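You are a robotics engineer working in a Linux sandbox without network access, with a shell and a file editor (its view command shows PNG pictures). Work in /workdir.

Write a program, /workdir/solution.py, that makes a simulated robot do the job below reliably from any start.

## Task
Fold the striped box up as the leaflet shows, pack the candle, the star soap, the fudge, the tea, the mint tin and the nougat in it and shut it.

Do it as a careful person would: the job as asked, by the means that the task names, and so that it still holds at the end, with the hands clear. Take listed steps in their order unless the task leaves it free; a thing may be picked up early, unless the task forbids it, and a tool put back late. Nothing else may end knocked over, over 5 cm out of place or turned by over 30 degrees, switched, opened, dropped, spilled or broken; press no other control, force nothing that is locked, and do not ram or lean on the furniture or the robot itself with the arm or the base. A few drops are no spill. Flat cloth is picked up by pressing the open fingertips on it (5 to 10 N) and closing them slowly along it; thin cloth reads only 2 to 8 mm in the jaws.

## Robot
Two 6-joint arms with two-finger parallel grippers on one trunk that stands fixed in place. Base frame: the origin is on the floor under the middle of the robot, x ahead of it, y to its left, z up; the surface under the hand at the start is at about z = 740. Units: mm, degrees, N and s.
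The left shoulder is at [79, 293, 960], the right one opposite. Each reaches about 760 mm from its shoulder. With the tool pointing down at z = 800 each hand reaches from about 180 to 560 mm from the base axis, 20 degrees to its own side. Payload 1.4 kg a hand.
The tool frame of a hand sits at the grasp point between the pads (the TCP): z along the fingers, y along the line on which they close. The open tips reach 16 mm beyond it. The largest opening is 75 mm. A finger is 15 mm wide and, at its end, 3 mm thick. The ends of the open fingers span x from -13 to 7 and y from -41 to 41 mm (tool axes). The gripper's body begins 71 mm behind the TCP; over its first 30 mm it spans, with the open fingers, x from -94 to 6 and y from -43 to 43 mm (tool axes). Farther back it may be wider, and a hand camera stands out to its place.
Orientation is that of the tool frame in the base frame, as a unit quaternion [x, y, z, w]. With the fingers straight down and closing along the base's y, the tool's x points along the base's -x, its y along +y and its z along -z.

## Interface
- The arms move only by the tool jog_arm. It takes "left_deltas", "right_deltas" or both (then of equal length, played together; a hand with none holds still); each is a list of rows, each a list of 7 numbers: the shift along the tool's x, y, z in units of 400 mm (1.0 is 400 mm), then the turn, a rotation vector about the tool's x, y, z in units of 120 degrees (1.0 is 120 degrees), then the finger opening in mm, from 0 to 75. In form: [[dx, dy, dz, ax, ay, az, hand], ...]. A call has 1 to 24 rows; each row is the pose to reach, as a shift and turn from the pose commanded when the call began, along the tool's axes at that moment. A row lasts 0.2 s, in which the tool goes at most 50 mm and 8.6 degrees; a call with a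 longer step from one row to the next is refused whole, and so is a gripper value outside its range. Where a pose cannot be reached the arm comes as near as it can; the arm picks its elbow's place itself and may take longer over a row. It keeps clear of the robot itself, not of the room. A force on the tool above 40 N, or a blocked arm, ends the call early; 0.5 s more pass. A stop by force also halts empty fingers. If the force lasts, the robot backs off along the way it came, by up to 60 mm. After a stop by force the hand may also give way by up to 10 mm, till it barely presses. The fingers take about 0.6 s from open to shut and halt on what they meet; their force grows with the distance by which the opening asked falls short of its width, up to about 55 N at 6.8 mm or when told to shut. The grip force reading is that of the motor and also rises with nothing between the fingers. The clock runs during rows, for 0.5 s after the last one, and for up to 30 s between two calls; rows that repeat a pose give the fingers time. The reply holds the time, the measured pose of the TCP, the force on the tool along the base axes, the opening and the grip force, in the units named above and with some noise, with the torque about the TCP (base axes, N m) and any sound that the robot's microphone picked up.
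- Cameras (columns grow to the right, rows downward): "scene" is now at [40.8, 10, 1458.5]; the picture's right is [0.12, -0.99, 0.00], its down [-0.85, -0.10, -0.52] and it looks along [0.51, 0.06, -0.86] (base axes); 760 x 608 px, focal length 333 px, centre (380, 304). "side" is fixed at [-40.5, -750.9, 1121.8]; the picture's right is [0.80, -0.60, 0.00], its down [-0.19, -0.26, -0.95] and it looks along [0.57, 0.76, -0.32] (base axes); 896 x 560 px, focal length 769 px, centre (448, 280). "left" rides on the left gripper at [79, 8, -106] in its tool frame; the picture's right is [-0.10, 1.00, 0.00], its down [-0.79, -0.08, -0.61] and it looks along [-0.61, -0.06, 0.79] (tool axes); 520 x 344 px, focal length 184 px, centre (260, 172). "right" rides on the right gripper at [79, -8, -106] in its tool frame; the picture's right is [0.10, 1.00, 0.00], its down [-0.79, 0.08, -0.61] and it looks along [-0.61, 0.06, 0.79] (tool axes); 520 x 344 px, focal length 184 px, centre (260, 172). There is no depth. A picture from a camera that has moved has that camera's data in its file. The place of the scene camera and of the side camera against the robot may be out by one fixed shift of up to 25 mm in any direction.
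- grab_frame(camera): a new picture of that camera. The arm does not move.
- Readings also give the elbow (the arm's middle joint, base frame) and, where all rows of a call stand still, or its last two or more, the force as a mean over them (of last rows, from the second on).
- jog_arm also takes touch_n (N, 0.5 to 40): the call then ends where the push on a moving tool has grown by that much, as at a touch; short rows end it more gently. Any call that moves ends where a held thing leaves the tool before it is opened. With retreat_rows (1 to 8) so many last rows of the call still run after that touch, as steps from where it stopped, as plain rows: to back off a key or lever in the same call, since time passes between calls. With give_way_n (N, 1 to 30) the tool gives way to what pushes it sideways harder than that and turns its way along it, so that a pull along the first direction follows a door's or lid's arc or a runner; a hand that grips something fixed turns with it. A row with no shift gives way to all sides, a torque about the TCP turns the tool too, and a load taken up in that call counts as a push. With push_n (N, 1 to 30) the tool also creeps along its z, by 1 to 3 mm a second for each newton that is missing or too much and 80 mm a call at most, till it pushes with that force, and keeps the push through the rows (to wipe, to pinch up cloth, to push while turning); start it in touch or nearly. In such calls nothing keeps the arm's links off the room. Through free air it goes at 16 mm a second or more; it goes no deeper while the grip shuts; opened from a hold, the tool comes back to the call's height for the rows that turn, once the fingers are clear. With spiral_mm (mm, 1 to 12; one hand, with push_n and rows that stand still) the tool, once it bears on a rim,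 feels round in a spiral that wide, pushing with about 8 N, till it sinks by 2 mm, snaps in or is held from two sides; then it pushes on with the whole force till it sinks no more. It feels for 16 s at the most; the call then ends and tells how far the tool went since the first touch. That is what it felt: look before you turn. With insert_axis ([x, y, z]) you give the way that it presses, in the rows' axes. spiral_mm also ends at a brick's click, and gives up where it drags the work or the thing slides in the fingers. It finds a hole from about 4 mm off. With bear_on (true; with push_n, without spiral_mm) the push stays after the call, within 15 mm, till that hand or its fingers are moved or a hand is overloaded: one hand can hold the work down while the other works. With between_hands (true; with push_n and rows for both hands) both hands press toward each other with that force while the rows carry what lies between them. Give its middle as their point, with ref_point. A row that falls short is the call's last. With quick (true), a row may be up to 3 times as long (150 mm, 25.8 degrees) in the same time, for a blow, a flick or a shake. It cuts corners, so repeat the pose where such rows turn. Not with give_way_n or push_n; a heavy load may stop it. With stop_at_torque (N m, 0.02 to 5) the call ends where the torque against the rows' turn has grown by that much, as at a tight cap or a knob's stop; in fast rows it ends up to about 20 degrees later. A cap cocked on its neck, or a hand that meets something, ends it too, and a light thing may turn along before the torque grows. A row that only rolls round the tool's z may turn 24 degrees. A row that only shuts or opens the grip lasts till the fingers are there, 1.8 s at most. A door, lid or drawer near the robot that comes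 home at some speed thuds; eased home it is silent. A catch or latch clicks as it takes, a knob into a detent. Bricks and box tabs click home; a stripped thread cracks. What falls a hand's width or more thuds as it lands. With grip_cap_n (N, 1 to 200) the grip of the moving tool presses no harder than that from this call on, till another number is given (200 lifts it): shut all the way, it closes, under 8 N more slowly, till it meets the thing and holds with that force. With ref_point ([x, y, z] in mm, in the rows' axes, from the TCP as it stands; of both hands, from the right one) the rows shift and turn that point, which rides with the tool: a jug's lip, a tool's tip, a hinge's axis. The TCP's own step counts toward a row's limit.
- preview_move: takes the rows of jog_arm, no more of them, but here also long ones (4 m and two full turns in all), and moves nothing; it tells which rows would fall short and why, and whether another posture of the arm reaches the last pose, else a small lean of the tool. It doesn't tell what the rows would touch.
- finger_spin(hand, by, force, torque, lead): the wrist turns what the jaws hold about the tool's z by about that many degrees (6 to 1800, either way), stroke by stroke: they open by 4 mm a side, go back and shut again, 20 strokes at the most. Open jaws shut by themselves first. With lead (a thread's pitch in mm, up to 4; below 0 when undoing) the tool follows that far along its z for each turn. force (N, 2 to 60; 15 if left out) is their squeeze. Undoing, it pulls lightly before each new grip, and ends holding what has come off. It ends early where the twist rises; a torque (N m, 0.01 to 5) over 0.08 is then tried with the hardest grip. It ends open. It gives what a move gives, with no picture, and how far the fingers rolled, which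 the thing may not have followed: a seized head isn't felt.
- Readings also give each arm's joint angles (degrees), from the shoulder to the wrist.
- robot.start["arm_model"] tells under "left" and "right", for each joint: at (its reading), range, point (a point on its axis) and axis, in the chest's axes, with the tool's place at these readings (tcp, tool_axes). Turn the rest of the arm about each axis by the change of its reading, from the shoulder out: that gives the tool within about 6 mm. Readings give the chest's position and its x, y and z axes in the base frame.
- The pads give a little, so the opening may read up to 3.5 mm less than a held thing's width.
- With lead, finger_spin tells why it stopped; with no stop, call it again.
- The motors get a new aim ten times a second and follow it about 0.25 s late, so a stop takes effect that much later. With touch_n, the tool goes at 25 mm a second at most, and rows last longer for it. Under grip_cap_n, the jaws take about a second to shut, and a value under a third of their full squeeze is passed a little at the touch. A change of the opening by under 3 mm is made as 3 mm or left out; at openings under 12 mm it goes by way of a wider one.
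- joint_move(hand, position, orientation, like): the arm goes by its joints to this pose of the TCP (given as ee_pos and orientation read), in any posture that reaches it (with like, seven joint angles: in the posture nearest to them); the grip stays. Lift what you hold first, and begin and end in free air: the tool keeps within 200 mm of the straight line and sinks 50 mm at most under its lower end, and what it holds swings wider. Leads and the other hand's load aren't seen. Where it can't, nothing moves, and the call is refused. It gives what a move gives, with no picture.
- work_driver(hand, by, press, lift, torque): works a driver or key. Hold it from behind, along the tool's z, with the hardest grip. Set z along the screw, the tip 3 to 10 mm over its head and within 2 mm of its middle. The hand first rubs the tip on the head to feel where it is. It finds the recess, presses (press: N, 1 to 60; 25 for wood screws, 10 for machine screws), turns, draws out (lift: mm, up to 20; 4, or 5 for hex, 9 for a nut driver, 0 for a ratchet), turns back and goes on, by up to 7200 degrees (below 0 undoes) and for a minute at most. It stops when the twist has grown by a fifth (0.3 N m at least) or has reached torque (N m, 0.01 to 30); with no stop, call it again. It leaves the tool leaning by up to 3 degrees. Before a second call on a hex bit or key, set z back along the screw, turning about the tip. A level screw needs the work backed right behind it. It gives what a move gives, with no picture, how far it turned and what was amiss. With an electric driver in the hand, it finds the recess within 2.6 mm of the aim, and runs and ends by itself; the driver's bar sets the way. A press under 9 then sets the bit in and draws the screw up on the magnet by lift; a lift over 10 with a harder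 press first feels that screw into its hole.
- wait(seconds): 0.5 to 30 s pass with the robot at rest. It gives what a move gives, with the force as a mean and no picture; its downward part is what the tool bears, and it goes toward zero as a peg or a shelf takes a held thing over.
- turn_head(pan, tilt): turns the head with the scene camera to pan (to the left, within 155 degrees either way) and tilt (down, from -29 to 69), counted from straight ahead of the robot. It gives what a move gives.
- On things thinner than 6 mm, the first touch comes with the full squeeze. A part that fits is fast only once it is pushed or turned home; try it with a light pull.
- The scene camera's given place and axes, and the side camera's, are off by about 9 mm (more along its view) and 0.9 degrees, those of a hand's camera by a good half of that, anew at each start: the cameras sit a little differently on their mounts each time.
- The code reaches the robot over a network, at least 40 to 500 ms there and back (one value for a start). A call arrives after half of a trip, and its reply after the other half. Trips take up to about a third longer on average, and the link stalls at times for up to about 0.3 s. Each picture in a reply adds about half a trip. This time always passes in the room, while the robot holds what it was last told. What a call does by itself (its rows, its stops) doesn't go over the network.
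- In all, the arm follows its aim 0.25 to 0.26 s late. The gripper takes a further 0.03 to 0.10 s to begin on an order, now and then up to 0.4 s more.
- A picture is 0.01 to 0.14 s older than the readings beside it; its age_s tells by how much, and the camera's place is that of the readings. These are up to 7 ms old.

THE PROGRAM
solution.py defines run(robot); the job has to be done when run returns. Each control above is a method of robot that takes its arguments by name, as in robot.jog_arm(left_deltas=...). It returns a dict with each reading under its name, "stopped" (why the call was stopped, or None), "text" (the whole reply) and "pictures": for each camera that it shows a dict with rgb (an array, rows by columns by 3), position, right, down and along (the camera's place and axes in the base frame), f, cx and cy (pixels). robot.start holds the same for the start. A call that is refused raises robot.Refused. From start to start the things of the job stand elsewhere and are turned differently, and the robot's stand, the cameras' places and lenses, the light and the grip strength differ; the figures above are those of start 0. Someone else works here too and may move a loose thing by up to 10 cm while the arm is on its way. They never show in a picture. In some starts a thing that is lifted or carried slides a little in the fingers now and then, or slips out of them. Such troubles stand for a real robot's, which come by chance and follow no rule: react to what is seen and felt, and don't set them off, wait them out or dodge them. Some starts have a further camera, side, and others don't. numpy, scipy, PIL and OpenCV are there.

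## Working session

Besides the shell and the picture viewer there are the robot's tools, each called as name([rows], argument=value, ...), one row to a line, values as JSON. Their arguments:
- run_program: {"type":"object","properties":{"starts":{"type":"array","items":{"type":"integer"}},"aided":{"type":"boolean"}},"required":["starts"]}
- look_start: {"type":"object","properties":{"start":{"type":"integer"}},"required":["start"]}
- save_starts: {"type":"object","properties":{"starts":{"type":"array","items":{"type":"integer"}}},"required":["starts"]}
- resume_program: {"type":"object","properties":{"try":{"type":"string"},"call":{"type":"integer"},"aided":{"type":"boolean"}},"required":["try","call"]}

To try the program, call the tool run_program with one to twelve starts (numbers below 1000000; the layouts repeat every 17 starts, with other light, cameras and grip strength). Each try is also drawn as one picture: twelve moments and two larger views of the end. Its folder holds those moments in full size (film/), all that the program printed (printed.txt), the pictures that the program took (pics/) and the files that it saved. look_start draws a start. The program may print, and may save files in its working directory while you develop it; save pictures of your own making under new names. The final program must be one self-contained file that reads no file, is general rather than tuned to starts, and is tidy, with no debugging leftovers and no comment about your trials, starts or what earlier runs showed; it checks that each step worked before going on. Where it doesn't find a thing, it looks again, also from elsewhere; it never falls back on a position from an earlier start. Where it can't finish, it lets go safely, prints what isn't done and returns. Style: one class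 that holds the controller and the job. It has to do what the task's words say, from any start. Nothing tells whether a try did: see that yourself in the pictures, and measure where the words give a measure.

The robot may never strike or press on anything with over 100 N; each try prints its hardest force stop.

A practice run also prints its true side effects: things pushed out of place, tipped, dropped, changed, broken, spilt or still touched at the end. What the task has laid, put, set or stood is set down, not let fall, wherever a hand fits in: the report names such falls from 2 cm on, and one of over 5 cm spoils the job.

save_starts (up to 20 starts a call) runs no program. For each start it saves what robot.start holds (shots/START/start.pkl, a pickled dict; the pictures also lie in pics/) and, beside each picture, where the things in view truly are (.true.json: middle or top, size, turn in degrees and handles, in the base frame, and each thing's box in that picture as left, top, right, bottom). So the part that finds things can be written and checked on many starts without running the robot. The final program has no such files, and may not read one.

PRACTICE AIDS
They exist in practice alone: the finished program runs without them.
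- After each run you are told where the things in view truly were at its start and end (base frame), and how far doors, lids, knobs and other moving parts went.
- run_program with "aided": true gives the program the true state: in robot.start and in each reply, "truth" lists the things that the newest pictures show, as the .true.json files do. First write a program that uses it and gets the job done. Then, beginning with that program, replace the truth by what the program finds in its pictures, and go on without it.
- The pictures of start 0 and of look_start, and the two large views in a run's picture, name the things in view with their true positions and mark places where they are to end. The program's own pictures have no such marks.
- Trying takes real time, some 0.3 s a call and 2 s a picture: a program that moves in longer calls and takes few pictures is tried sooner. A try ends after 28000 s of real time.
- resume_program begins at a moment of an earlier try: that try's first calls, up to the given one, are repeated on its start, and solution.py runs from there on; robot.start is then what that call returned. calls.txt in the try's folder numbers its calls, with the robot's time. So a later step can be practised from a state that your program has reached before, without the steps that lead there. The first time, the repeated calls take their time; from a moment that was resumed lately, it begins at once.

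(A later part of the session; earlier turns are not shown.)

```bash
cd /workdir/dev; cat core.py; cat dev2.py
```

```text
import re
from contextlib import suppress

import cv2
import numpy as np
from scipy.spatial.transform import Rotation

HANDS = ("left", "right")
DOWN = np.diag([-1.0, 1.0, -1.0])
JOINTS = [0, 1, 3, 4, 5, 6]
STIFFNESS = np.array([220.0, 350.0, 190.0, 22.0, 14.0, 11.0])
SAG = np.array([0.0, 0.08, 0.03, 0.55, 0.9, 0.0])


def pose(p=(0, 0, 0), R=None):
    T = np.eye(4)
    T[:3, 3] = p
    if R is not None:
        T[:3, :3] = R
    return T


def unit(v):
    v = np.asarray(v, float)
    return v / np.linalg.norm(v, axis=-1, keepdims=True)


def rot(axis, degrees):
    axis = np.eye(3)["xyz".index(axis)] if isinstance(axis, str) else unit(axis)
    return cv2.Rodrigues(axis * np.radians(degrees))[0]


def rotvec(R):
    return np.degrees(Rotation.from_matrix(R).as_rotvec())


def inv(T):
    return pose(-T[:3, :3].T @ T[:3, 3], T[:3, :3].T)


def apply(T, points):
    return np.asarray(points, float) @ T[:3, :3].T + T[:3, 3]


def about(point, axis, degrees):
    R = rot(axis, degrees)
    return pose(np.asarray(point, float) - R @ point, R)


def twist(x):
    return pose(x[:3], cv2.Rodrigues(np.radians(np.asarray(x[3:6], float)))[0])


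def blend(A, B, share):
    turn = Rotation.from_matrix(A[:3, :3].T @ B[:3, :3]).as_rotvec() * share
    return pose(A[:3, 3] + share * (B[:3, 3] - A[:3, 3]), A[:3, :3] @ cv2.Rodrigues(turn)[0])


def steps(A, B, shift, turn):
    D = inv(A) @ B
    return int(np.ceil(max(np.linalg.norm(D[:3, 3]) / shift, np.linalg.norm(rotvec(D[:3, :3])) / turn, 0.01)))


def aim(fingers, camera):
    z = unit(fingers)
    x = unit(np.asarray(camera, float) - z * (z @ camera))
    return np.c_[x, np.cross(z, x), z]


def place(point, R, tip=(0, 0, 16)):
    return pose(np.asarray(point, float) - R @ np.asarray(tip, float), R)


def sin(degrees):
    return np.sin(np.radians(degrees))


def cos(degrees):
    return np.cos(np.radians(degrees))


class Trouble(Exception):
    pass


class Core:
    def __init__(self, robot, model=None):
        self.robot = robot
        self.state = robot.start
        model = model or robot.start["arm_model"]
        self.arm = {h: self.read_arm(model[h], robot.start["chest position"]) for h in HANDS}
        self.offset = {h: np.zeros(6) for h in HANDS}
        self.sent = {h: self.reading(h) for h in HANDS}
        self.grip = {h: 75.0 for h in HANDS}
        self.load = {h: np.zeros(3) for h in HANDS}
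        self.goal = {h: self.hand(h) for h in HANDS}

    @staticmethod
    def read_arm(model, chest):
        at = np.array(model["at"])[JOINTS]
        p = np.array(model["point"])[JOINTS] + [0, 0, round(chest[2], -1)]
        axes = unit(np.array(model["axis"])[JOINTS])
        wrist = p[5] + axes[5] * ((p[4] - p[5]) @ axes[5])
        out = unit(np.r_[p[3, :2] - p[0, :2], 0])
        fore = p[3] - p[2]
        tcp = np.array(model["tcp"]) + [0, 0, round(chest[2], -1)]
        return dict(base=np.r_[p[0, :2], p[1, 2]], shoulder=(p[1] - p[0]) @ out,
                    upper=np.linalg.norm(p[2] - p[1]), fore=np.linalg.norm(fore),
                    kink=np.degrees(np.arctan2(fore @ out, fore[2])) - at[1] - at[2],
                    neck=np.linalg.norm(wrist - p[3]), wrist=np.array(model["tool_axes"]) @ (wrist - tcp),
                    range=np.array(model["range"])[JOINTS])

    def chain(self, h, q):
        a = self.arm[h]
        out, left, up = np.array([cos(q[0]), sin(q[0]), 0]), np.array([-sin(q[0]), cos(q[0]), 0]), np.array([0, 0, 1.0])
        lean = lambda angle: sin(angle) * out + cos(angle) * up
        pitch = q[1] + q[2] + q[3]
        shoulder = a["base"] + a["shoulder"] * out
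        elbow = shoulder + a["upper"] * lean(q[1])
        knuckle = elbow + a["fore"] * lean(q[1] + q[2] + a["kink"])
        wrist = knuckle + a["neck"] * lean(pitch)
        z = lean(pitch) * sin(q[4]) + left * cos(q[4])
        x = lean(pitch + 90) * cos(q[5]) + np.cross(z, lean(pitch + 90)) * sin(q[5])
        R = np.c_[x, np.cross(z, x), z]
        return (pose(wrist - R @ a["wrist"], R), np.array([a["base"], shoulder, elbow, knuckle, wrist, wrist]),
                np.array([up, left, left, left, lean(pitch + 90), z]))

    def solve(self, h, T):
        a = self.arm[h]
        w = apply(T, a["wrist"]) - a["base"]
        turn = np.degrees(np.arctan2(w[1], w[0]))
        out, left = np.array([cos(turn), sin(turn), 0]), np.array([-sin(turn), cos(turn), 0])
        x, z = T[:3, 0], T[:3, 2]
        pitch = np.degrees(np.arctan2(z @ out, z[2])) % 360
        r, s = w @ out - a["shoulder"] - a["neck"] * sin(pitch), w[2] - a["neck"] * cos(pitch)
        c = (r * r + s * s - a["upper"] ** 2 - a["fore"] ** 2) / (2 * a["upper"] * a["fore"])
        bend = np.degrees(np.arccos(np.clip(c, -1, 1))) - 100 * max(c - 0.94, 0) * 10
        lift = np.degrees(np.arctan2(r, s) - np.arctan2(a["fore"] * sin(bend), a["upper"] + a["fore"] * cos(bend)))
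        e = cos(pitch) * out - sin(pitch) * np.array([0, 0, 1.0])
        roll = np.degrees(np.arctan2(x @ np.cross(z, e), x @ e))
        elbow = bend - a["kink"]
        return np.array([turn, lift, elbow, pitch - lift - elbow, np.degrees(np.arccos(np.clip(z @ left, -1, 1))), roll])

    def margin(self, h, q):
        limits = self.arm[h]["range"]
        return min(np.minimum(q - limits[:, 0], limits[:, 1] - q).min(), q[2] + self.arm[h]["kink"] - 20)

    def torques(self, h, q, force):
        T, points, axes = self.chain(h, q)
        masses = [(1, points[1:3].mean(0), 1.3), (2, points[2:4].mean(0), 1.0), (4, points[4], 0.85), (5, apply(T, [-40, 0, -90]), 0.65)]
        weight = sum(np.where(np.arange(6) <= j, (np.cross(c - points, [0, 0, -9.8 * m]) * axes).sum(1), 0) for j, c, m in masses)
        return weight / 1000, (np.cross(apply(T, [0, 0, 16]) - points, force) * axes).sum(1) / 1000

    def true_pose(self, h, read, offset=None):
        q = self.solve(h, read)
        return self.chain(h, q + (self.offset[h] if offset is None else offset) + SAG * self.torques(h, q, np.zeros(3))[0])[0]

    def command(self, h, T, force):
        q = self.solve(h, T)
        weight, push = self.torques(h, q, force)
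        q = q - self.offset[h] - SAG * weight + np.degrees(push / STIFFNESS)
        return self.chain(h, q)[0], q

    def reading(self, h):
        return pose(self.state[h + "_ee_pos"], Rotation.from_quat(self.state[h + "_orientation"]).as_matrix())

    def hand(self, h):
        return self.true_pose(h, self.reading(h))

    def force(self, h):
        return np.array(self.state.get(h + "_mean force", self.state[h + "_wrist_force"]))

    def call(self, name, **args):
        reply = getattr(self.robot, name)(**args)
        if "t" in reply:
            self.state = reply
        return reply

    def play(self, rows, grips=None, carrying=False, **options):
        """Runs lists of commanded poses, one list a hand. Raises Trouble where they are cut short."""
        count = max(map(len, rows.values()))
        fill = lambda items: list(items) + list(items[-1:]) * (count - len(items))
        todo = {h: list(zip(fill(poses), fill((grips or {}).get(h) or [self.grip[h]]))) for h, poses in rows.items()}
        while any(todo.values()):
            gap, args = max(steps(self.sent[h], todo[h][0][0], 49, 8.5) for h in rows), {}
            for h in rows:
                T, width = todo[h][0]
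                todo[h] = [(blend(self.sent[h], T, k / gap), width) for k in range(1, gap)] + todo[h]
                deltas = [(inv(self.sent[h]) @ T, width) for T, width in todo[h][:24]]
                args[h + "_deltas"] = [[*map(float, D[:3, 3] / 400), *map(float, rotvec(D[:3, :3]) / 120), float(np.clip(w, 0, 75))] for D, w in deltas]
            reply = self.call("jog_arm", **args, **options)
            why = reply["stopped"] or next((line for line in reply["text"].splitlines() if "out of reach" in line or "blocked" in line), None)
            done = 24
            for h in rows:
                T, self.grip[h] = todo[h][:24][-1]
                self.sent[h] = self.reading(h) if why else T
            if why and "held thing left" in why and not carrying:
                done = min(int(re.search(r"row (\d+)", reply["text"]).group(1)), len(todo[h])) - 1
            elif why:
                for h in rows:
                    self.sync(h)
                    self.goal[h], self.load[h], self.grip[h] = self.true_pose(h, self.sent[h]), np.zeros(3), self.state[h + "_width"]
                raise Trouble(why)
            todo = {h: left[done:] for h, left in todo.items()}
        return reply

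    def plan(self, h, path, grip=None, force=None, step=40, turn=7.5):
        """Rows through true poses in straight lines; grip and force (the push, base axes) hold for the end or for each pose."""
        path = [path] if isinstance(path, np.ndarray) and path.ndim == 2 else list(path)
        force = np.zeros(3) if force is None else np.asarray(force, float)
        forces = force if force.ndim == 2 else np.linspace(self.load[h], force, len(path) + 1)[1:]
        gradual = np.ndim(grip) > 0
        grips = grip if gradual else [self.grip[h] if grip is None else grip] * len(path)
        rows, widths = [self.sent[h]], []
        last, push, width = self.goal[h], self.load[h], self.grip[h]
        for T, next_push, next_width in zip(path, forces, grips):
            count = steps(last, T, step, turn)
            for share in np.arange(1, count + 1) / count:
                C, q = self.command(h, blend(last, T, share), push + share * (next_push - push))
                if self.margin(h, q) < 0.5:
                    raise Trouble(f"the {h} hand can't reach {T[:3, 3].round()} {q.round()}")
                parts = steps(rows[-1], C, 48, 8.4)
                rows += [blend(rows[-1], C, k / parts) for k in range(1, parts + 1)]
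                widths += [width + share * (next_width - width) if gradual else next_width] * parts
            last, push, width = T, next_push, next_width
        self.goal[h], self.load[h] = last, push
        return rows[1:], widths

    def move(self, h, path, grip=None, force=None, step=40, turn=7.5, rest=0, **options):
        rows, widths = self.plan(h, path, grip, force, step, turn)
        return self.play({h: rows + rows[-1:] * rest}, {h: widths}, **options)

    def swing(self, h, T, grip=None, rest=1):
        """Takes a hand to a true pose by its joints."""
        start, end = self.solve(h, self.goal[h]), self.solve(h, T)
        n = int(abs(end - start).max() / 6) + 1
        return self.move(h, [self.chain(h, start + (end - start) * i / n)[0] for i in range(1, n + 1)], grip, step=47, turn=8.3, rest=rest)

    def sync(self, h):
        """Makes the robot's commanded pose the one that the program keeps."""
        T = self.sent[h]
        with suppress(self.robot.Refused):
            self.call("joint_move", hand=h, position=T[:3, 3].tolist(), orientation=Rotation.from_matrix(T[:3, :3]).as_quat().tolist())
import glob,pickle,os,sys,time,traceback
import numpy as np
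from sight import *
np.set_printoptions(precision=1,suppress=True,linewidth=220)
TN={'right side':'near side','left side':'far side','right front ear':'near front ear','left front ear':'far front ear','right back ear':'near back ear','left back ear':'far back ear','front wall':'front','wall top':'top','inner wall':'inner','back wall':'back','lid':'lid','lid flap':'flap','right lid wing':'near wing','left lid wing':'far wing'}
SH=lambda k:''.join(w[0] for w in k.split()) if ' ' in k else k
def dev(Base):
  class Dev(Base):
    def __init__(s,robot,resume=None):
        s.log=[]; s.n=0; s.truth={}; s.f=open('log.txt','a'); s.robot=robot; s.state=robot.start
        if resume: s.__dict__.update(pickle.load(open(glob.glob('/workdir/runs/%s/%s.state'%tuple(resume.split(':')))[0],'rb')))
        else: super().__init__(robot)
        s.upd(robot.start)
    def keep(s,name):
        s.say('KEEP',name,s.n,time.strftime('%H:%M:%S'))
        pickle.dump({k:v for k,v in s.__dict__.items() if k not in('robot','log','f','state')},open(f'{name}.state','wb'))
    def say(s,*a): print(f"{s.n} {s.state['t']:.0f}s",*[f'{x:.1f}' if isinstance(x,float) and abs(x)>=1.01 else x for x in a],file=s.f,flush=True)
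    def upd(s,r):
        for t in r.get('truth',[]): s.truth[t['name'].replace('striped box ','')]=t
    def call(s,name,**k):
        try: r=super().call(name,**k)
        except s.robot.Refused as e: s.say('REFUSED',name,e); raise
        s.n+=1; s.upd(r)
        extra=[l for l in r['text'].split('\n') if not l.startswith(('left_','right_','chest','head','t:','taken','stops so far')) and 'joints allow' not in l]
        if extra: s.say('   #',str(extra)[:150])
        s.log.append(dict(name=name,n=s.n,pic=r.get('pictures'),state={a:b for a,b in s.state.items() if a not in('pictures','truth','text')},ang=s.tang(),box=s.box,angles=dict(s.angles),tb=s.truth.get('striped box')))
        return r
    def save(s): pickle.dump((s.log,{k:getattr(s,k,None) for k in ('offset','mount','head','tint','arm','free','clear','board','edge')}),open('log.pkl','wb'))
    def short(s,k): return SH(k)
    def tang(s): return {TN.get(k,k):t['now'] for k,t in s.truth.items() if 'now' in t}
    def ta(s): return ' '.join(f'{SH(k)}={v:.0f}' for k,v in s.tang().items() if abs(v)>1.5)
    def tb(s):
        t=s.truth.get('striped box'); return t and f"[{t['centre'][0]:.0f} {t['centre'][1]:.0f} {t['centre'][2]-741:.0f} y{t['yaw']:.0f} t{t['tilt']}]"
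    def rep(s,tag,h='right'):
        tip=apply(inv(s.box),s.tip(h)); G=apply(s.here(h),[0,0,16])
        s.say(tag,'tip',tip,'e',tip-G,'F',(s.box[:3,:3].T@s.force(h)).round(),'w',s.state[h+'_width'],s.state[h+'_grasp_force'],s.ta(),s.tb())
  return Dev
def runner(Base,job,resume=None):
    def run(robot):
        b=dev(Base)(robot,resume)
        try: job(b)
        except Exception: b.say(' | '.join(l.strip()[-110:] for l in traceback.format_exc().split('\n') if 'File' in l or l[:1].isalpha())[-520:])
        finally: b.save()
    return run
```

```bash
cd /workdir/dev; cat sight.py
```

```text
from core import *
from scipy.optimize import least_squares

TABLE = 740.0
CARD = 1.5
UP = np.array([0.0, 0.0, 1.0])


def mirrored(points):
    return [(-u, v) for u, v in points[::-1]]


def symmetric(points):
    return points + mirrored(points)


def cut_blank():
    """The panels of the blank as name: (parent, point on the crease, fold axis, outline); v runs from front to lid."""
    panels = {"base": (None, (0, 0), (1, 0), symmetric([(91, -69.5), (91, 69.5)])),
              "front": ("base", (0, -69.5), (-1, 0), symmetric([(91, -121.5), (91, -69.5)])),
              "top": ("front", (0, -121.5), (-1, 0), symmetric([(88.5, -126.4), (88.5, -121.5)])),
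              "inner": ("top", (0, -126.4), (-1, 0), symmetric([(85.3, -176.8), (88.5, -126.4)])),
              "back": ("base", (0, 69.5), (1, 0), symmetric([(91, 69.5), (91, 122.5)])),
              "lid": ("back", (0, 122.5), (1, 0), symmetric([(87.7, 122.5), (87.7, 254)])),
              "flap": ("lid", (0, 254), (1, 0), symmetric([(82, 254), (72, 299.3)]))}
    for s, end, way in ((1, "near", list), (-1, "far", mirrored)):
        side = end + " side"
        panels[side] = ("base", (91 * s, 0), (0, -s), way([(91, -67.2), (143, -67.2), (143, 67.2), (91, 67.2)]))
        panels[end + " front ear"] = (side, (0, -67.2), (-1, 0), way([(92.3, -127.3), (130.5, -127.3), (141.2, -108), (141.2, -67.2), (92.3, -67.2)]))
        panels[end + " back ear"] = (side, (0, 67.2), (1, 0), way([(92.3, 67.2), (141.2, 67.2), (141.2, 103), (130.5, 124), (92.3, 124)]))
        panels[end + " wing"] = ("lid", (87.7 * s, 0), (0, -s), way([(87.7, 124.5), (103.9, 130.5), (118.4, 146), (132.5, 174.5), (132.5, 232.4), (87.7, 250)]))
    return panels


PANELS = cut_blank()


def frames(angles):
    """Where each panel lies in the frame of the box."""
    found = {"base": pose(UP * CARD / 2)}
    for name, (parent, point, axis, _) in list(PANELS.items())[1:]:
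        found[name] = found[parent] @ about([*point, 0], [*axis, 0], angles.get(name, 0))
    return found


def carried(name, by):
    return name is not None and (name == by or carried(PANELS[name][0], by))


def rim(step):
    """Points along all panel edges: panel, place and outward normal, in the flat blank."""
    names, points, normals = [], [], []
    for name, (_, _, _, outline) in PANELS.items():
        for a, b in zip(np.array(outline, float), np.roll(outline, -1, 0)):
            count = int(np.linalg.norm(b - a) / step)
            for i in range(count):
                names.append(name)
                points.append([*(a + (b - a) * (i + 0.5) / count), 0])
                normals.append(unit([b[1] - a[1], a[0] - b[0], 0]))
    return np.array(names), np.array(points), np.array(normals)


RIM = rim(5)


def covered(eye, points, placed):
    """Which lines of sight, from the eye through the points, meet a panel."""
    met = np.zeros(len(points), bool)
    for name, T in placed.items():
        start, way = apply(inv(T), eye), (points - eye) @ T[:3, :3]
        far = -start[2] / np.where(abs(way[:, 2]) < 1e-9, 1e-9, way[:, 2])
        spot = start[:2] + far[:, None] * way[:, :2]
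        outline = np.array(PANELS[name][3], float)
        edge, reach = np.roll(outline, -1, 0) - outline, spot[:, None] - outline
        met |= (far > 0) & (edge[:, 0] * reach[..., 1] - edge[:, 1] * reach[..., 0] > -0.5 * np.linalg.norm(edge, axis=1)).all(1)
    return met


def project(view, C, points):
    local = (np.asarray(points, float) - C[:3, 3]) @ C[:3, :3]
    return local[..., :2] / np.maximum(local[..., 2:], 1) * view["f"] + view["centre"]


def rays(view, C, pixels):
    flat = (np.asarray(pixels, float) - view["centre"]) / view["f"]
    return np.concatenate([flat, np.ones_like(flat[..., :1])], -1) @ C[:3, :3].T


def sample(image, pixels):
    return cv2.remap(image, np.clip(pixels, -9, 9999).astype(np.float32), None, cv2.INTER_LINEAR)


def blur(image, sigma):
    return cv2.GaussianBlur(image, (0, 0), sigma)


def level(T):
    return pose([*T[:2, 3], TABLE], rot("z", heading(T[:3, 0])))


def heading(v):
    return np.degrees(np.arctan2(v[1], v[0]))


def nudge(x, pivot):
    return pose(pivot) @ twist(x) @ pose(-np.asarray(pivot, float))


def nominal_mount(h):
    s = 1 if h == "left" else -1
    u, _, v = np.linalg.svd([[-0.097 * s, -0.787, -0.609], [0.995, -0.077 * s, -0.06 * s], [0, -0.612, 0.791]])
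    return pose([79.5, 7.77 * s, -106.3], u @ v)


class Sight(Core):
    def __init__(self, robot, model=None):
        super().__init__(robot, model)
        self.mount = {h: nominal_mount(h) for h in HANDS}
        self.head = np.eye(4)
        self.tint = {}
        self.box = None
        self.angles = dict.fromkeys(list(PANELS)[1:], 0.0)
        self.sightings, self.tips, self.stands = [], [], []
        self.errors = np.zeros(30)

    # Pictures

    def look(self, camera):
        return self.prepare(camera, self.call("grab_frame", camera=camera)["pictures"][camera])

    def prepare(self, camera, picture):
        """Adds to a picture its colours relative to the table's, which the camera's cast doesn't change."""
        rgb = np.asarray(picture["rgb"], np.float32) + 1
        chroma = lambda image: np.log(image[..., ::2] / image[..., 1:2])
        soft, fine = chroma(blur(rgb, 2.0)), chroma(blur(rgb, 0.8))
        light = blur(rgb.mean(2), 1.5)
        if camera not in self.tint:
            green = -soft.sum(2)
            pale = (light > 80) & (soft[..., 0] < -0.02) & (soft[..., 1] < -0.01) & (green < 0.4)
            top = pale & (green > np.percentile(green[pale], 50))
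            self.tint[camera] = np.median(soft[top], 0), np.median(light[top])
        tint, bright = self.tint[camera]
        soft, fine = soft - tint, fine - tint
        lit = cv2.erode((light > 0.35 * bright).astype(np.float32), np.ones((3, 3)))
        card = np.clip((soft[..., 1] - 0.45 * abs(soft[..., 0] - 0.02) - 0.035) / 0.02, -1, 1) * lit
        given = pose(picture["position"], np.c_[picture["right"], picture["down"], picture["along"]])
        return dict(camera=camera, given=given, f=picture["f"], centre=np.array([picture["cx"], picture["cy"]]) - 0.5,
                    joints={h: self.solve(h, self.reading(h)) for h in HANDS},
                    rgb=rgb, chroma=soft, lit=lit, card=card, paler=np.clip(fine[..., 1] + 0.5 * fine[..., 0], -0.05, 0.18))

    def camera(self, view):
        h = view["camera"]
        if h not in HANDS:
            return view["given"] @ self.head
        return self.true_pose(h, view["given"] @ inv(nominal_mount(h))) @ self.mount[h]

    def silhouette(self, view, C, angles):
        """The rim points that a camera sees against the background, with their pixels and outward directions."""
        placed = frames(angles)
        names, flat, normals = RIM
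        T = np.array([placed[name] for name in names])
        points = np.einsum("nij,nj->ni", T[:, :3, :3], flat) + T[:, :3, 3]
        out, face = np.einsum("nij,nj->ni", T[:, :3, :3], normals), T[:, :3, 2]
        pixels = project(view, C, points)
        along = project(view, C, points + np.cross(face, out)) - pixels
        across = unit(np.c_[along[:, 1], -along[:, 0]] + 1e-9)
        across *= np.sign(((project(view, C, points + out) - pixels) * across).sum(1))[:, None]
        points = points + face * CARD / 2 * np.sign(((project(view, C, points + face) - pixels) * across).sum(1))[:, None]
        keep = ((points - C[:3, 3]) @ C[:3, 2] > 30) & (abs(pixels - view["centre"]) < view["centre"] + 40).all(1)
        for gap in (2, 6):
            keep &= ~covered(C[:3, 3], C[:3, 3] + rays(view, C, pixels + gap * across), placed)
        keep &= covered(C[:3, 3], C[:3, 3] + rays(view, C, pixels - 2 * across), placed)
        return names[keep], points[keep], project(view, C, points[keep]), across[keep], placed

    @staticmethod
    def edges(view, pixels, across, reach):
        """How far from each pixel, along its direction, the card ends; and where that could be seen at all."""
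        spots = pixels[:, None] + across[:, None] * np.arange(-reach - 3, reach + 4)[:, None]
        step = cv2.filter2D(sample(view["paler"], spots), -1, np.array([[1, 1, 1, 0, -1, -1, -1]]) / 3)[:, 3:-3]
        clear = cv2.erode(sample(view["lit"], spots), np.ones((1, 7)))[:, 3:-3] > 0.99
        step = step * clear
        rows, best = np.arange(len(step)), np.clip((step * np.hanning(6 * reach + 1)[2 * reach:4 * reach + 1]).argmax(1), 1, 2 * reach - 1)
        before, peak, after = step[rows, best - 1], step[rows, best], step[rows, best + 1]
        shift = best - reach + np.clip(0.5 * (before - after) / np.minimum(before - 2 * peak + after, -1e-6), -1, 1)
        green = np.linalg.norm(sample(view["chroma"], spots[:, -2:-1])[:, 0], axis=1) < 0.07
        on_card = sample(view["card"], spots[:, -2:-1])[:, 0] > 0.5
        return shift, peak > 0.045, clear[:, reach] & (green | on_card)

    def fit(self, view, C, angles, spread, free=None, pivot=(0, 0, 0), reaches=(14, 9, 6, 4, 3, 3)):
        """Fits the camera's pose in the box's frame, and the free angles, to the outline of the card."""
        free = free or {}
        x, weight = np.zeros(6 + len(free)), np.diag(1 / np.square([*spread, *free.values()]))
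        result = dict(C=C, angles=angles, share=0, count=0, sigma=dict(free), information=np.zeros((6, 6)))
        for reach in reaches:
            seen, now = nudge(x, pivot) @ C, {**angles, **{name: angles[name] + x[6 + i] for i, name in enumerate(free)}}
            names, points, pixels, across, placed = self.silhouette(view, seen, now)
            if len(points) < 10:
                return result
            shift, found, open_to_view = self.edges(view, pixels, across, reach)
            local = (points - seen[:3, 3]) @ seen[:3, :3]
            slope = np.c_[across, -(across * local[:, :2]).sum(1) / local[:, 2]] * view["f"] / local[:, 2:] @ seen[:3, :3].T
            J = [-slope, -np.radians(np.cross(points - pivot - x[:3], slope))]
            for name in free:
                _, point, axis, _ = PANELS[name]
                sweep = np.cross(placed[name][:3, :3] @ [*axis, 0], points - apply(placed[name], [*point, 0]))
                J.append((np.radians((sweep * slope).sum(1)) * [carried(other, name) for other in names])[:, None])
            J, scale, change = np.hstack(J), max(reach / 4, 0.7), np.zeros_like(x)
            for _ in range(6):
                miss = shift - J @ change
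                trust = found / (scale ** 2 + miss ** 2) / 4
                information = J.T @ (J * trust[:, None])
                change = np.linalg.solve(information + weight, J.T @ (trust * shift) - weight @ x)
            x = x + change
        good = found & (abs(miss) < 1.5)
        sigma = np.sqrt(np.diag(np.linalg.inv(information + weight)))
        return dict(C=nudge(x, pivot) @ C, angles={**angles, **{name: angles[name] + x[6 + i] for i, name in enumerate(free)}},
                    share=(good & open_to_view).sum() / max(open_to_view.sum(), 1), count=good.sum(),
                    sigma=dict(zip(free, sigma[6:])), information=information[:6, :6], doubt=sigma[:6])

    def search(self, view, C, angles, radius, turn, step=8):
        """Slides and turns the box over the table to where the picture shows card inside its outline and none outside."""
        _, points, pixels, across, _ = self.silhouette(view, C, angles)
        if len(points) < 10:
            return C
        depth = ((points - C[:3, 3]) @ C[:3, 2])[:, None]
        pick = slice(None, None, len(points) // 120 + 1)
        inside, outside = ((C[:3, 3] + rays(view, C, pixels + gap * across * view["f"] / depth) * depth)[pick] for gap in (-step, step))
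        line = np.arange(-(radius // step), radius // step + 1) * step
        shifts = np.stack([*np.meshgrid(line, line), np.zeros((len(line),) * 2)], -1).reshape(-1, 1, 3)
        best = -np.inf, C
        for angle in np.arange(-(turn // 3), turn // 3 + 1) * 3:
            R = rot("z", angle)
            score = sum(sign * sample(view["card"], project(view, C, ring @ R.T + shifts)).sum(1) for sign, ring in ((1, inside), (-1, outside)))
            score = score - 0.02 * (np.linalg.norm(shifts[:, 0], axis=1) + abs(angle))
            if score.max() > best[0]:
                best = score.max(), inv(pose(shifts[score.argmax(), 0], R)) @ C
        return best[1]

    def from_above(self, view, image, corner, size, z=TABLE, scale=2):
        """A map of a level plane: rows along x and columns along y from the corner, so many mm a cell."""
        x, y = np.meshgrid(*(c + scale * np.arange(s // scale) for c, s in zip(corner, size)), indexing="ij")
        return sample(image, project(view, self.camera(view), np.dstack([x, y, np.full(x.shape, z)])))

    def find_blank(self, view):
        """The flat blank anywhere on the table, or None."""
        corner = np.array([80, -700])
        card = cv2.morphologyEx((self.from_above(view, view["card"], corner, (800, 1100)) > 0).astype(np.uint8), cv2.MORPH_OPEN, np.ones((7, 7)))
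        count, _, stats, middles = cv2.connectedComponentsWithStats(card)
        if count < 2:
            return None
        middle, fits = corner + 2 * middles[1 + stats[1:, 4].argmax()][::-1], []
        for yaw in range(0, 360, 45):
            guess = pose([*middle, TABLE], rot("z", yaw)) @ pose([0, -60, 0])
            C = self.search(view, inv(guess) @ self.camera(view), {}, 64, 24)
            fits.append(self.fit(view, C, {}, (15, 15, 8, 1, 1, 4), reaches=(8, 5, 3, 3)))
        best = max(fits, key=lambda fit: fit["count"])
        return best if best["share"] > 0.7 and best["count"] > 90 else None

    # Calibration

    def note_fingertips(self, view):
        h = view["camera"]
        for side in (-1, 1):
            tip = np.array([5.8, side * (self.state[h + "_width"] / 2 + 1.4), 16])
            left, top = (project(view, self.mount[h], tip) - 16).astype(int)
            patch = cv2.resize(view["rgb"][top:top + 46, left:left + 32].mean(2), None, fx=4, fy=4, interpolation=cv2.INTER_CUBIC)
            dark, bright = np.percentile(patch[-24:], 5), np.median(patch[:40])
            labels = cv2.connectedComponents((patch < (dark + bright) / 2).astype(np.uint8))[1]
            if bright - dark > 50 and labels[-1].any():
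                rows, columns = np.nonzero(labels == np.bincount(labels[-1])[1:].argmax() + 1)
                if rows.min() > 0:
                    apex = np.array([left, top]) + np.array([columns[rows < rows.min() + 4].mean() + 0.5, rows.min()]) / 4 - 0.5
                    self.tips.append((h, tip, (apex - view["centre"]) / view["f"]))

    def note_sighting(self, view, fit):
        loose = np.diag(np.square([0.7, 0.7, 0.5, 0.12, 0.12, 0.15]))
        root = np.linalg.cholesky(np.linalg.inv(np.linalg.inv(fit["information"] + 1e-4 * np.eye(6)) + loose)).T
        self.sightings.append((dict(camera=view["camera"], given=view["given"]), len(self.stands) - 1, fit["C"], root))

    def adopt(self, errors):
        self.errors = errors
        for h, part in zip(HANDS, errors[:24].reshape(2, 12)):
            self.offset[h], self.mount[h] = part[:6], nominal_mount(h) @ twist(part[6:])
        self.head = twist(errors[24:])

    def adjust(self):
        """Finds the joint offsets, the cameras' seats and the blank's stands that agree best with all sightings."""
        usual = np.array([3, 3, 3, 3, 3, 3, 5, 5, 5, 0.6, 0.6, 0.6] * 2 + [12, 12, 12, 0.9, 0.9, 0.9])
        stand = lambda x, i: self.stands[i] @ twist([*x[30 + 3 * i:32 + 3 * i], 0, 0, 0, x[32 + 3 * i]])

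        def misses(x):
            self.adopt(x[:30])
            rows = [x[:30] / usual, x[30:] / 200]
            for view, i, C, root in self.sightings:
                D = inv(stand(x, i)) @ self.camera(view) @ inv(C)
                rows.append(root @ np.r_[D[:3, 3], np.degrees(cv2.Rodrigues(D[:3, :3])[0].ravel())])
            for h, tip, seen in self.tips:
                local = apply(inv(self.mount[h]), tip)
                rows.append((local[:2] / local[2] - seen) * 250)
            return np.concatenate(rows)

        before = {h: self.command(h, self.goal[h], np.zeros(3))[0] for h in HANDS}
        x = least_squares(misses, np.r_[self.errors, np.zeros(3 * len(self.stands))], loss="soft_l1", f_scale=2, max_nfev=12).x
        self.adopt(x[:30])
        self.stands = [stand(x, i) for i in range(len(self.stands))]
        self.box = self.stands[-1]
        self.goal = {h: self.true_pose(h, before[h]) for h in HANDS}
```

```bash
cd /workdir/dev; cat setup.py
```

```text
from sight import *

MAP_CORNER, MAP_SIZE, MAP_CELL = np.array([0, -800]), (900, 1500), 3
PARKED = {"left": (280, 280, 980), "right": (250, -520, 980)}
MIDDLE = np.array([0.0, 60.0, 0.0])
U, V = np.array([1.0, 0, 0]), np.array([0, 1.0, 0])
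SIGN = {"near": 1, "far": -1, "front": -1, "back": 1}
# Points of a hand, and how far each must keep from the robot's base plate.
HAND = np.array([(x, y, z, 37) for x in (-94, 6) for y in (-43, 43) for z in (-60, -100)] + [(90, 0, -120, 29), (-44, 0, -166, 45), (0, 0, 16, 29)], float)


def towards(degrees):
    return np.array([cos(degrees), sin(degrees), 0])


def wrap(degrees):
    return (degrees + 180) % 360 - 180


def stance(camera, lean=0, way=0):
    """Fingers down with the camera at a heading, then leaned so that the fingers point towards another heading."""
    return rot(towards(way - 90), lean) @ aim(-UP, towards(camera))


def stand(middle, yaw):
    return pose([*middle[:2], TABLE], rot("z", yaw)) @ pose(-MIDDLE)


def course(*stops):
    """Stands of the box, close together, from the first stop through the others."""
    found = [stops[0]]
    for start, stop in zip(stops, stops[1:]):
        start, stop = start @ pose(MIDDLE), stop @ pose(MIDDLE)
        count = steps(start, stop, 14, 5)
        found += [blend(start, stop, (i + 1) / count) @ pose(-MIDDLE) for i in range(count)]
    return found


def disc(radius):
    return cv2.getStructuringElement(cv2.MORPH_ELLIPSE, (2 * radius + 1,) * 2)


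class Setup(Sight):
    # Free moves

    def reachable(self, h, T, margin=3):
        C, q = self.command(h, T, np.zeros(3))
        if self.margin(h, q) < margin:
            return False
        plate = np.linalg.norm(np.maximum(apply(C, HAND[:, :3])[:, ::2] - (150, 865), 0), axis=1)
        parts = apply(T, HAND[:, :3])
        return (plate > HAND[:, 3]).all() and self.room(parts - np.outer(0.5 * (parts[:, 2] - TABLE), U), self.clear) > 12

    def rise(self, h, height, **options):
        lift = TABLE + height - apply(self.goal[h], [0, 0, 16])[2]
        if lift > 1:
            self.move(h, pose(UP * lift) @ self.goal[h], **options)

    def park(self, h):
        if np.linalg.norm(self.goal[h][:3, 3] - PARKED[h]) > 60:
            self.rise(h, 110)
            self.swing(h, pose(PARKED[h], DOWN), rest=0)

    def go(self, h, path, **options):
        """A move in the frame of the box."""
        return self.move(h, [self.box @ T for T in ([path] if isinstance(path, np.ndarray) else path)], **options)

    def here(self, h):
        return inv(self.box) @ self.goal[h]

    def tip(self, h):
        return apply(self.hand(h), [0, 0, 16])

    def approach(self, h, T, height=85, grip=None):
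        """Brings a hand high over a pose that is given in the frame of the box."""
        self.rise(h, height)
        self.swing(h, self.box @ pose(UP * (height - apply(T, [0, 0, 16])[2])) @ T, grip=grip)

    def press(self, h, T, force, **options):
        """Sets the fingertips down with a force, correcting the height by how far the hand really sinks."""
        self.move(h, T, step=15)
        for _ in range(4):
            self.move(h, T, force=-UP * force, rest=1, **options)
            gap = max(self.tip(h)[2] - apply(T, [0, 0, 16])[2] + 0.15 * force, (self.force(h)[2] - force - 7) / 2.3)
            if abs(gap) < 1.2:
                break
            T = pose(UP * gap) @ T
        return T

    def hold_down(self, h, T, force, height=85):
        self.approach(h, T, height, grip=0)
        return self.press(h, self.box @ T, force)

    def let_up(self, h, height=85):
        self.move(h, [self.hand(h), pose(UP * 8) @ self.hand(h)], force=[self.load[h] * UP, 0 * UP])
        self.rise(h, height)

    def withdraw(self, h, height=85):
        """After a stop: draws the hand back along its fingers while it opens, and takes it up."""
        self.move(h, self.goal[h] @ pose([0, 0, -30]), grip=[min(self.grip[h] + 20, 75)], step=6, grip_cap_n=200)
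        self.rise(h, height)

    def grasp(self, name, spot, fingers, camera, angles=(), tilt=0):
        """The pose that pinches a panel with the fingertips at a spot; spot and directions are those of the flat blank."""
        T = frames({**self.angles, **dict(angles)})[name]
        return T @ place([*spot, 0], rot("z", tilt) @ aim(fingers, camera), (-3.5, 0, 16))

    def pinch(self, h, T, height=85, opening=40, force=25):
        """Brings the open fingers down along themselves over a panel, and shuts them on it."""
        before = T @ pose([0, 0, -30])
        self.approach(h, before, height, grip=opening)
        self.go(h, [before, T], step=15, rest=1)
        self.go(h, T, grip=0, rest=4, grip_cap_n=force)
        self.rep("pinched", h)
        if not 0.4 < self.state[h + "_width"] < 9:
            raise Trouble(f"the {h} hand didn't get the card")

    def release(self, h, height=85, opening=20):
        self.move(h, self.goal[h], grip=opening, rest=2, grip_cap_n=200)
        self.move(h, self.goal[h] @ pose([0, 0, -30]), step=15)
        self.rise(h, height, rest=1)

    # Finding the box

    def survey(self):
        """With both arms out of the way, finds the flat blank and charts the table."""
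        for h in HANDS:
            self.park(h)
        for pan, tilt in (-10, 60), (-25, 55), (10, 55):
            if abs(np.subtract(self.state["head pan, tilt"], (pan, tilt))).max() > 2:
                self.call("turn_head", pan=pan, tilt=tilt)
            view = self.look("scene")
            fit = self.find_blank(view)
            if fit:
                self.box = level(self.camera(view) @ inv(fit["C"]))
                self.stands.append(self.box)
                self.note_sighting(view, fit)
                self.chart(view)
                return view
        raise Trouble("the flat box wasn't found")

    def locate(self, h, free=None, loose=12):
        """Updates the box's place, and the free angles, from a picture."""
        view = self.look(h)
        C = inv(self.box) @ self.camera(view)
        pivot = apply(inv(self.box), self.tip(h)) * [1, 1, 0] if h in HANDS else np.zeros(3)
        spread = (loose, loose, 1, 0.3, 0.3, loose / 4)
        asked, free = free or {}, {name: 3 for name, angle in self.angles.items() if abs(angle) > 4} | (free or {})
        guesses = [self.angles] + [{**self.angles, name: self.angles[name] + way * doubt} for name, doubt in asked.items() if doubt > 7 for way in (-1, 1)]
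        fits = [self.fit(view, C, angles, spread, free, pivot, (22, 14, 9, 6, 4, 3, 3)) for angles in guesses]
        if max(fit["share"] for fit in fits) < 0.85:
            fits += [self.fit(view, self.search(view, C, angles, 48, 9), angles, spread, free, pivot) for angles in guesses]
        fit = max(fits, key=lambda fit: fit["count"] * fit["share"] ** 2)
        moved = C @ inv(fit["C"])
        self.say("  see", h, f"{fit['share']:.2f}", fit["count"], apply(moved, pivot) - pivot, f"{heading(moved[:3, 0]):.1f}",
                 *(f"{self.short(k)} {self.angles[k]:.0f}>{fit['angles'][k]:.0f}~{fit['sigma'][k]:.0f}({self.tang().get(k, 999):.0f})" for k in asked))
        if fit["share"] < 0.6 or fit["count"] < 25:
            return None
        self.box = level(self.box @ moved)
        self.angles = fit["angles"]
        return fit

    def calibrate(self, posts):
        """Looks at the flat blank from several hand poses; the arms' readings are some degrees off until then."""
        for h, (x, y, z, *turn) in posts:
            T = place([x, y, TABLE + z], stance(*turn))
            if not self.reachable(h, T):
                continue
            self.park(HANDS[h == "left"])
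            self.swing(h, T, grip=75, rest=2)
            view = self.look(h)
            known = sum(seen["camera"] == h for seen, *_ in self.sightings)
            C = self.search(view, inv(self.box) @ self.camera(view), {}, 48 if known else 96, 6 if known else 12)
            fit = self.fit(view, C, {}, (30, 30, 20, 5, 5, 5), reaches=(20, 14, 9, 6, 4, 3, 3))
            if fit["share"] > 0.8 and fit["count"] > 50:
                self.note_fingertips(view)
                self.note_sighting(view, fit)
                self.adjust()
            else:
                self.say("cal skipped", h, fit["share"], fit["count"])

    # Room on the table

    def chart(self, view):
        """Maps the table's front edge, the distance from all that stands on it (free) and from all but the board (clear)."""
        chroma, lit = (self.from_above(view, image, MAP_CORNER, MAP_SIZE, scale=MAP_CELL) for image in (view["chroma"], self.beside_arms(view)))
        table = ((np.linalg.norm(chroma, axis=2) < 0.06) & (lit > 0.5)).astype(np.uint8)
        table = cv2.morphologyEx(table, cv2.MORPH_OPEN, disc(1))
        card, board = np.zeros_like(table), np.zeros_like(table)
        for *_, outline in PANELS.values():
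            cv2.fillPoly(card, [self.cells(apply(self.box, np.c_[outline, np.zeros(len(outline))]))[:, ::-1]], 1)
        span = slice(*self.cells([(0, -500), (0, 150)])[:, 1])
        self.edge = MAP_CORNER[0] + MAP_CELL * np.percentile(table[:, span].argmax(0), 35)
        taken = ((table == 0) & (cv2.dilate(card, disc(4)) == 0) & (lit > 0.5)).astype(np.uint8)
        wood = (chroma[..., 0] - chroma[..., 1] > 0.2) & (lit > 0.5)
        for mask in taken, wood:
            mask[:self.cells([(self.edge + 12, 0)])[0, 0]] = 0
        self.board = self.find_board(wood)
        cv2.fillPoly(board, [self.cells(self.board)[:, ::-1]], 1)
        taken = cv2.morphologyEx(cv2.morphologyEx(taken, cv2.MORPH_OPEN, disc(2)), cv2.MORPH_CLOSE, disc(4)) & (1 - cv2.dilate(board, disc(9)))
        self.free, self.clear = (cv2.distanceTransform(1 - mask, cv2.DIST_L2, 3) * MAP_CELL for mask in (taken | board, taken))

    def beside_arms(self, view):
        """Where a picture is lit and shows neither arm."""
        C, lit = self.camera(view), view["lit"].copy()
        for h in HANDS:
            joints = self.chain(h, view["joints"][h])[1]
            for point in np.linspace(joints[:-1], joints[1:], 12).reshape(-1, 3):
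                cv2.circle(lit, project(view, C, point).astype(int), int(75 * view["f"] / max((point - C[:3, 3]) @ C[:3, 2], 100)), 0, -1)
        return lit

    @staticmethod
    def find_board(wood):
        """The corners of the board that the treats lie on."""
        wood = cv2.morphologyEx(cv2.morphologyEx(wood.astype(np.uint8), cv2.MORPH_OPEN, disc(1)), cv2.MORPH_CLOSE, disc(3))
        boxes = [cv2.minAreaRect(outline) for outline in cv2.findContours(wood, cv2.RETR_EXTERNAL, cv2.CHAIN_APPROX_SIMPLE)[0]]
        if not boxes:
            raise Trouble("the board wasn't found")
        best = min(boxes, key=lambda box: np.linalg.norm(np.sort(box[1]) * MAP_CELL - (145, 245)))
        return MAP_CORNER + MAP_CELL * cv2.boxPoints(best)[:, ::-1]

    @staticmethod
    def cells(points):
        return np.round((np.asarray(points)[..., :2] - MAP_CORNER) / MAP_CELL).astype(np.int32)

    def room(self, points, chart=None):
        """How far the nearest of the points is from what stands on the table."""
        chart = self.free if chart is None else chart
        cells = np.clip(self.cells(points), 0, np.array(chart.shape) - 1)
        return chart[cells[..., 0], cells[..., 1]].min(-1)

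    def footprint(self):
        placed = frames(self.angles)
        return np.array([apply(placed[name], point) for name, point in zip(RIM[0][::3], RIM[1][::3])])

    def berths(self, yaws, wish, pads):
        """Stands at the last of the yaws, the best first: near the wish, with room at all yaws and the pads on the table."""
        spots = np.stack(np.meshgrid(np.arange(280, 540, 8), np.arange(-400, -40, 8), [0]), -1).reshape(-1, 3)
        points = np.r_[self.footprint(), pads] - MIDDLE
        room = np.min([self.room(spots[:, None] + points @ rot("z", yaw).T) for yaw in yaws], 0)
        over = self.edge + 10 - spots[:, 0] - ((pads - MIDDLE) @ rot("z", yaws[-1]).T)[:, 0].min()
        cost = np.linalg.norm(spots[:, :2] - wish[:2], axis=1) + 30 * np.maximum(18 - room, 0) + 30 * np.maximum(over, 0)
        return [stand(spots[i], yaws[-1]) for i in np.argsort(cost) if room[i] > 3 and over[i] < 8]

    # Moving the box

    def way(self, h, paths, box):
        """The first of these ways, given in the frame of the box, that the hand can go from above; or None."""
        for path in paths:
            lifted = [pose(UP * max(85 - apply(T, [0, 0, 16])[2], 15)) @ T for T in (path[0], path[-1])]
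            if all(self.reachable(h, box @ T) for T in lifted + path[::-3] + path[:1]):
                return path
        return None

    def bring(self, needs, pads=(), wish=None):
        """Sees to it that the box stands where the hands can go their ways, and returns one way for each need.

        A need is a hand with ways to choose from; pads are points of the box that have to be over the table."""
        pads = np.array([(u, v, 0) for u in (-65, 65) for v in (-60, 60)] + [*pads], float)
        fits = lambda box: all(self.way(h, paths, box) is not None for h, paths in needs)
        handles = [end for end in ("near", "far") if self.angles[end + " side"] > 60]
        for _ in range(7):
            middle, yaw, points = apply(self.box, MIDDLE), heading(self.box[:3, 0]), apply(self.box, np.r_[pads, self.footprint()])
            straight = abs(wrap(yaw - 180)) < 6 or not handles
            if straight and points[:len(pads), 0].min() > self.edge and self.room(points) > 8 and fits(self.box):
                if wish is None or np.linalg.norm(middle[:2] - wish) < 30:
                    return [self.way(h, paths, self.box) for h, paths in needs]
            berths = self.berths([180 if handles else yaw], middle if wish is None else wish, pads)
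            shifts = lambda slack: [pose(slack * np.array(way)) for way in ((1, -1, 0), (-1, 0, 0), (0, 1, 0))]
            goal = next((box for slack in (14, 5) for box in berths[:500] if all(fits(shift @ box) for shift in shifts(slack))), None)
            self.say("bring", middle, yaw, goal is not None and apply(goal, MIDDLE), self.edge, self.room(points))
            if goal is None:
                raise Trouble("there is no place for the box where the hands can work on it")
            wish = None
            if handles:
                self.carry(handles, goal, pads[:4])
            else:
                self.slide(goal)
        raise Trouble("the box couldn't be brought to its place")

    def slide(self, goal):
        """Slides the flat blank with a fingertip."""
        stands = course(self.box, goal)
        reach = heading(self.box[:3, 3] - self.arm["right"]["base"]) - heading(self.box[:3, 0])
        tries = (place([*spot, CARD], stance(reach + camera, lean, reach)) for lean in (0, 15, 28, 40)
                 for spot in ((0, 50), (50, 50), (-50, 50), (0, 150), (0, -40)) for camera in (180, 90, 270))
        T = next((T for T in tries if (self.box @ T)[0, 3] > self.edge + 30 and all(self.way("right", [[T]], box) for box in (self.box, goal))), None)
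        if T is None:
            raise Trouble("the flat box is out of reach")
        self.park("left")
        T = inv(self.box) @ self.hold_down("right", T, 9, 60)
        pull = 2.7 * unit(goal[:3, 3] - self.box[:3, 3] + 1e-9) - 9 * UP
        self.move("right", [box @ T for box in stands[1:]], force=[pull] * len(stands[1:]), rest=2)
        self.let_up("right", 60)
        self.survey()

    def carry(self, handles, goal, pads):
        """Pinches an upright side and takes the box as far towards the goal as that one hold allows."""
        stands, footprint = course(self.box, goal), self.footprint()
        rooms = [self.room(apply(box, footprint)) for box in stands]
        if min(rooms) < min(rooms[0], 6):
            yaws = np.linspace(0, wrap(180 - heading(self.box[:3, 0])), 9) + heading(self.box[:3, 0])
            for pivot in self.berths(yaws, apply(self.box, MIDDLE), pads / 3)[:1]:
                stands = course(self.box, stand(apply(pivot, MIDDLE), yaws[0]), pivot, goal)
        holds = [self.grasp(end + " side", (SIGN[end] * 126, 0), -SIGN[end] * U, camera * V, {end + " side": side})
                 for side in (90, 105, 75) for end in handles for camera in (1, -1)]
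        good = lambda T: next((i for i, box in enumerate(stands) if self.way("right", [[T]], box) is None), len(stands))
        T = max(holds, key=good)
        stands = stands[:good(T)]
        if len(stands) < 2:
            raise Trouble("the box can't be taken by its side")
        self.park("left")
        self.pinch("right", T, opening=50)
        self.move("right", [box @ T for box in stands[1:]], rest=2)
        self.box = stands[-1]
        self.release("right", 100)
        self.locate("right", loose=10)
```

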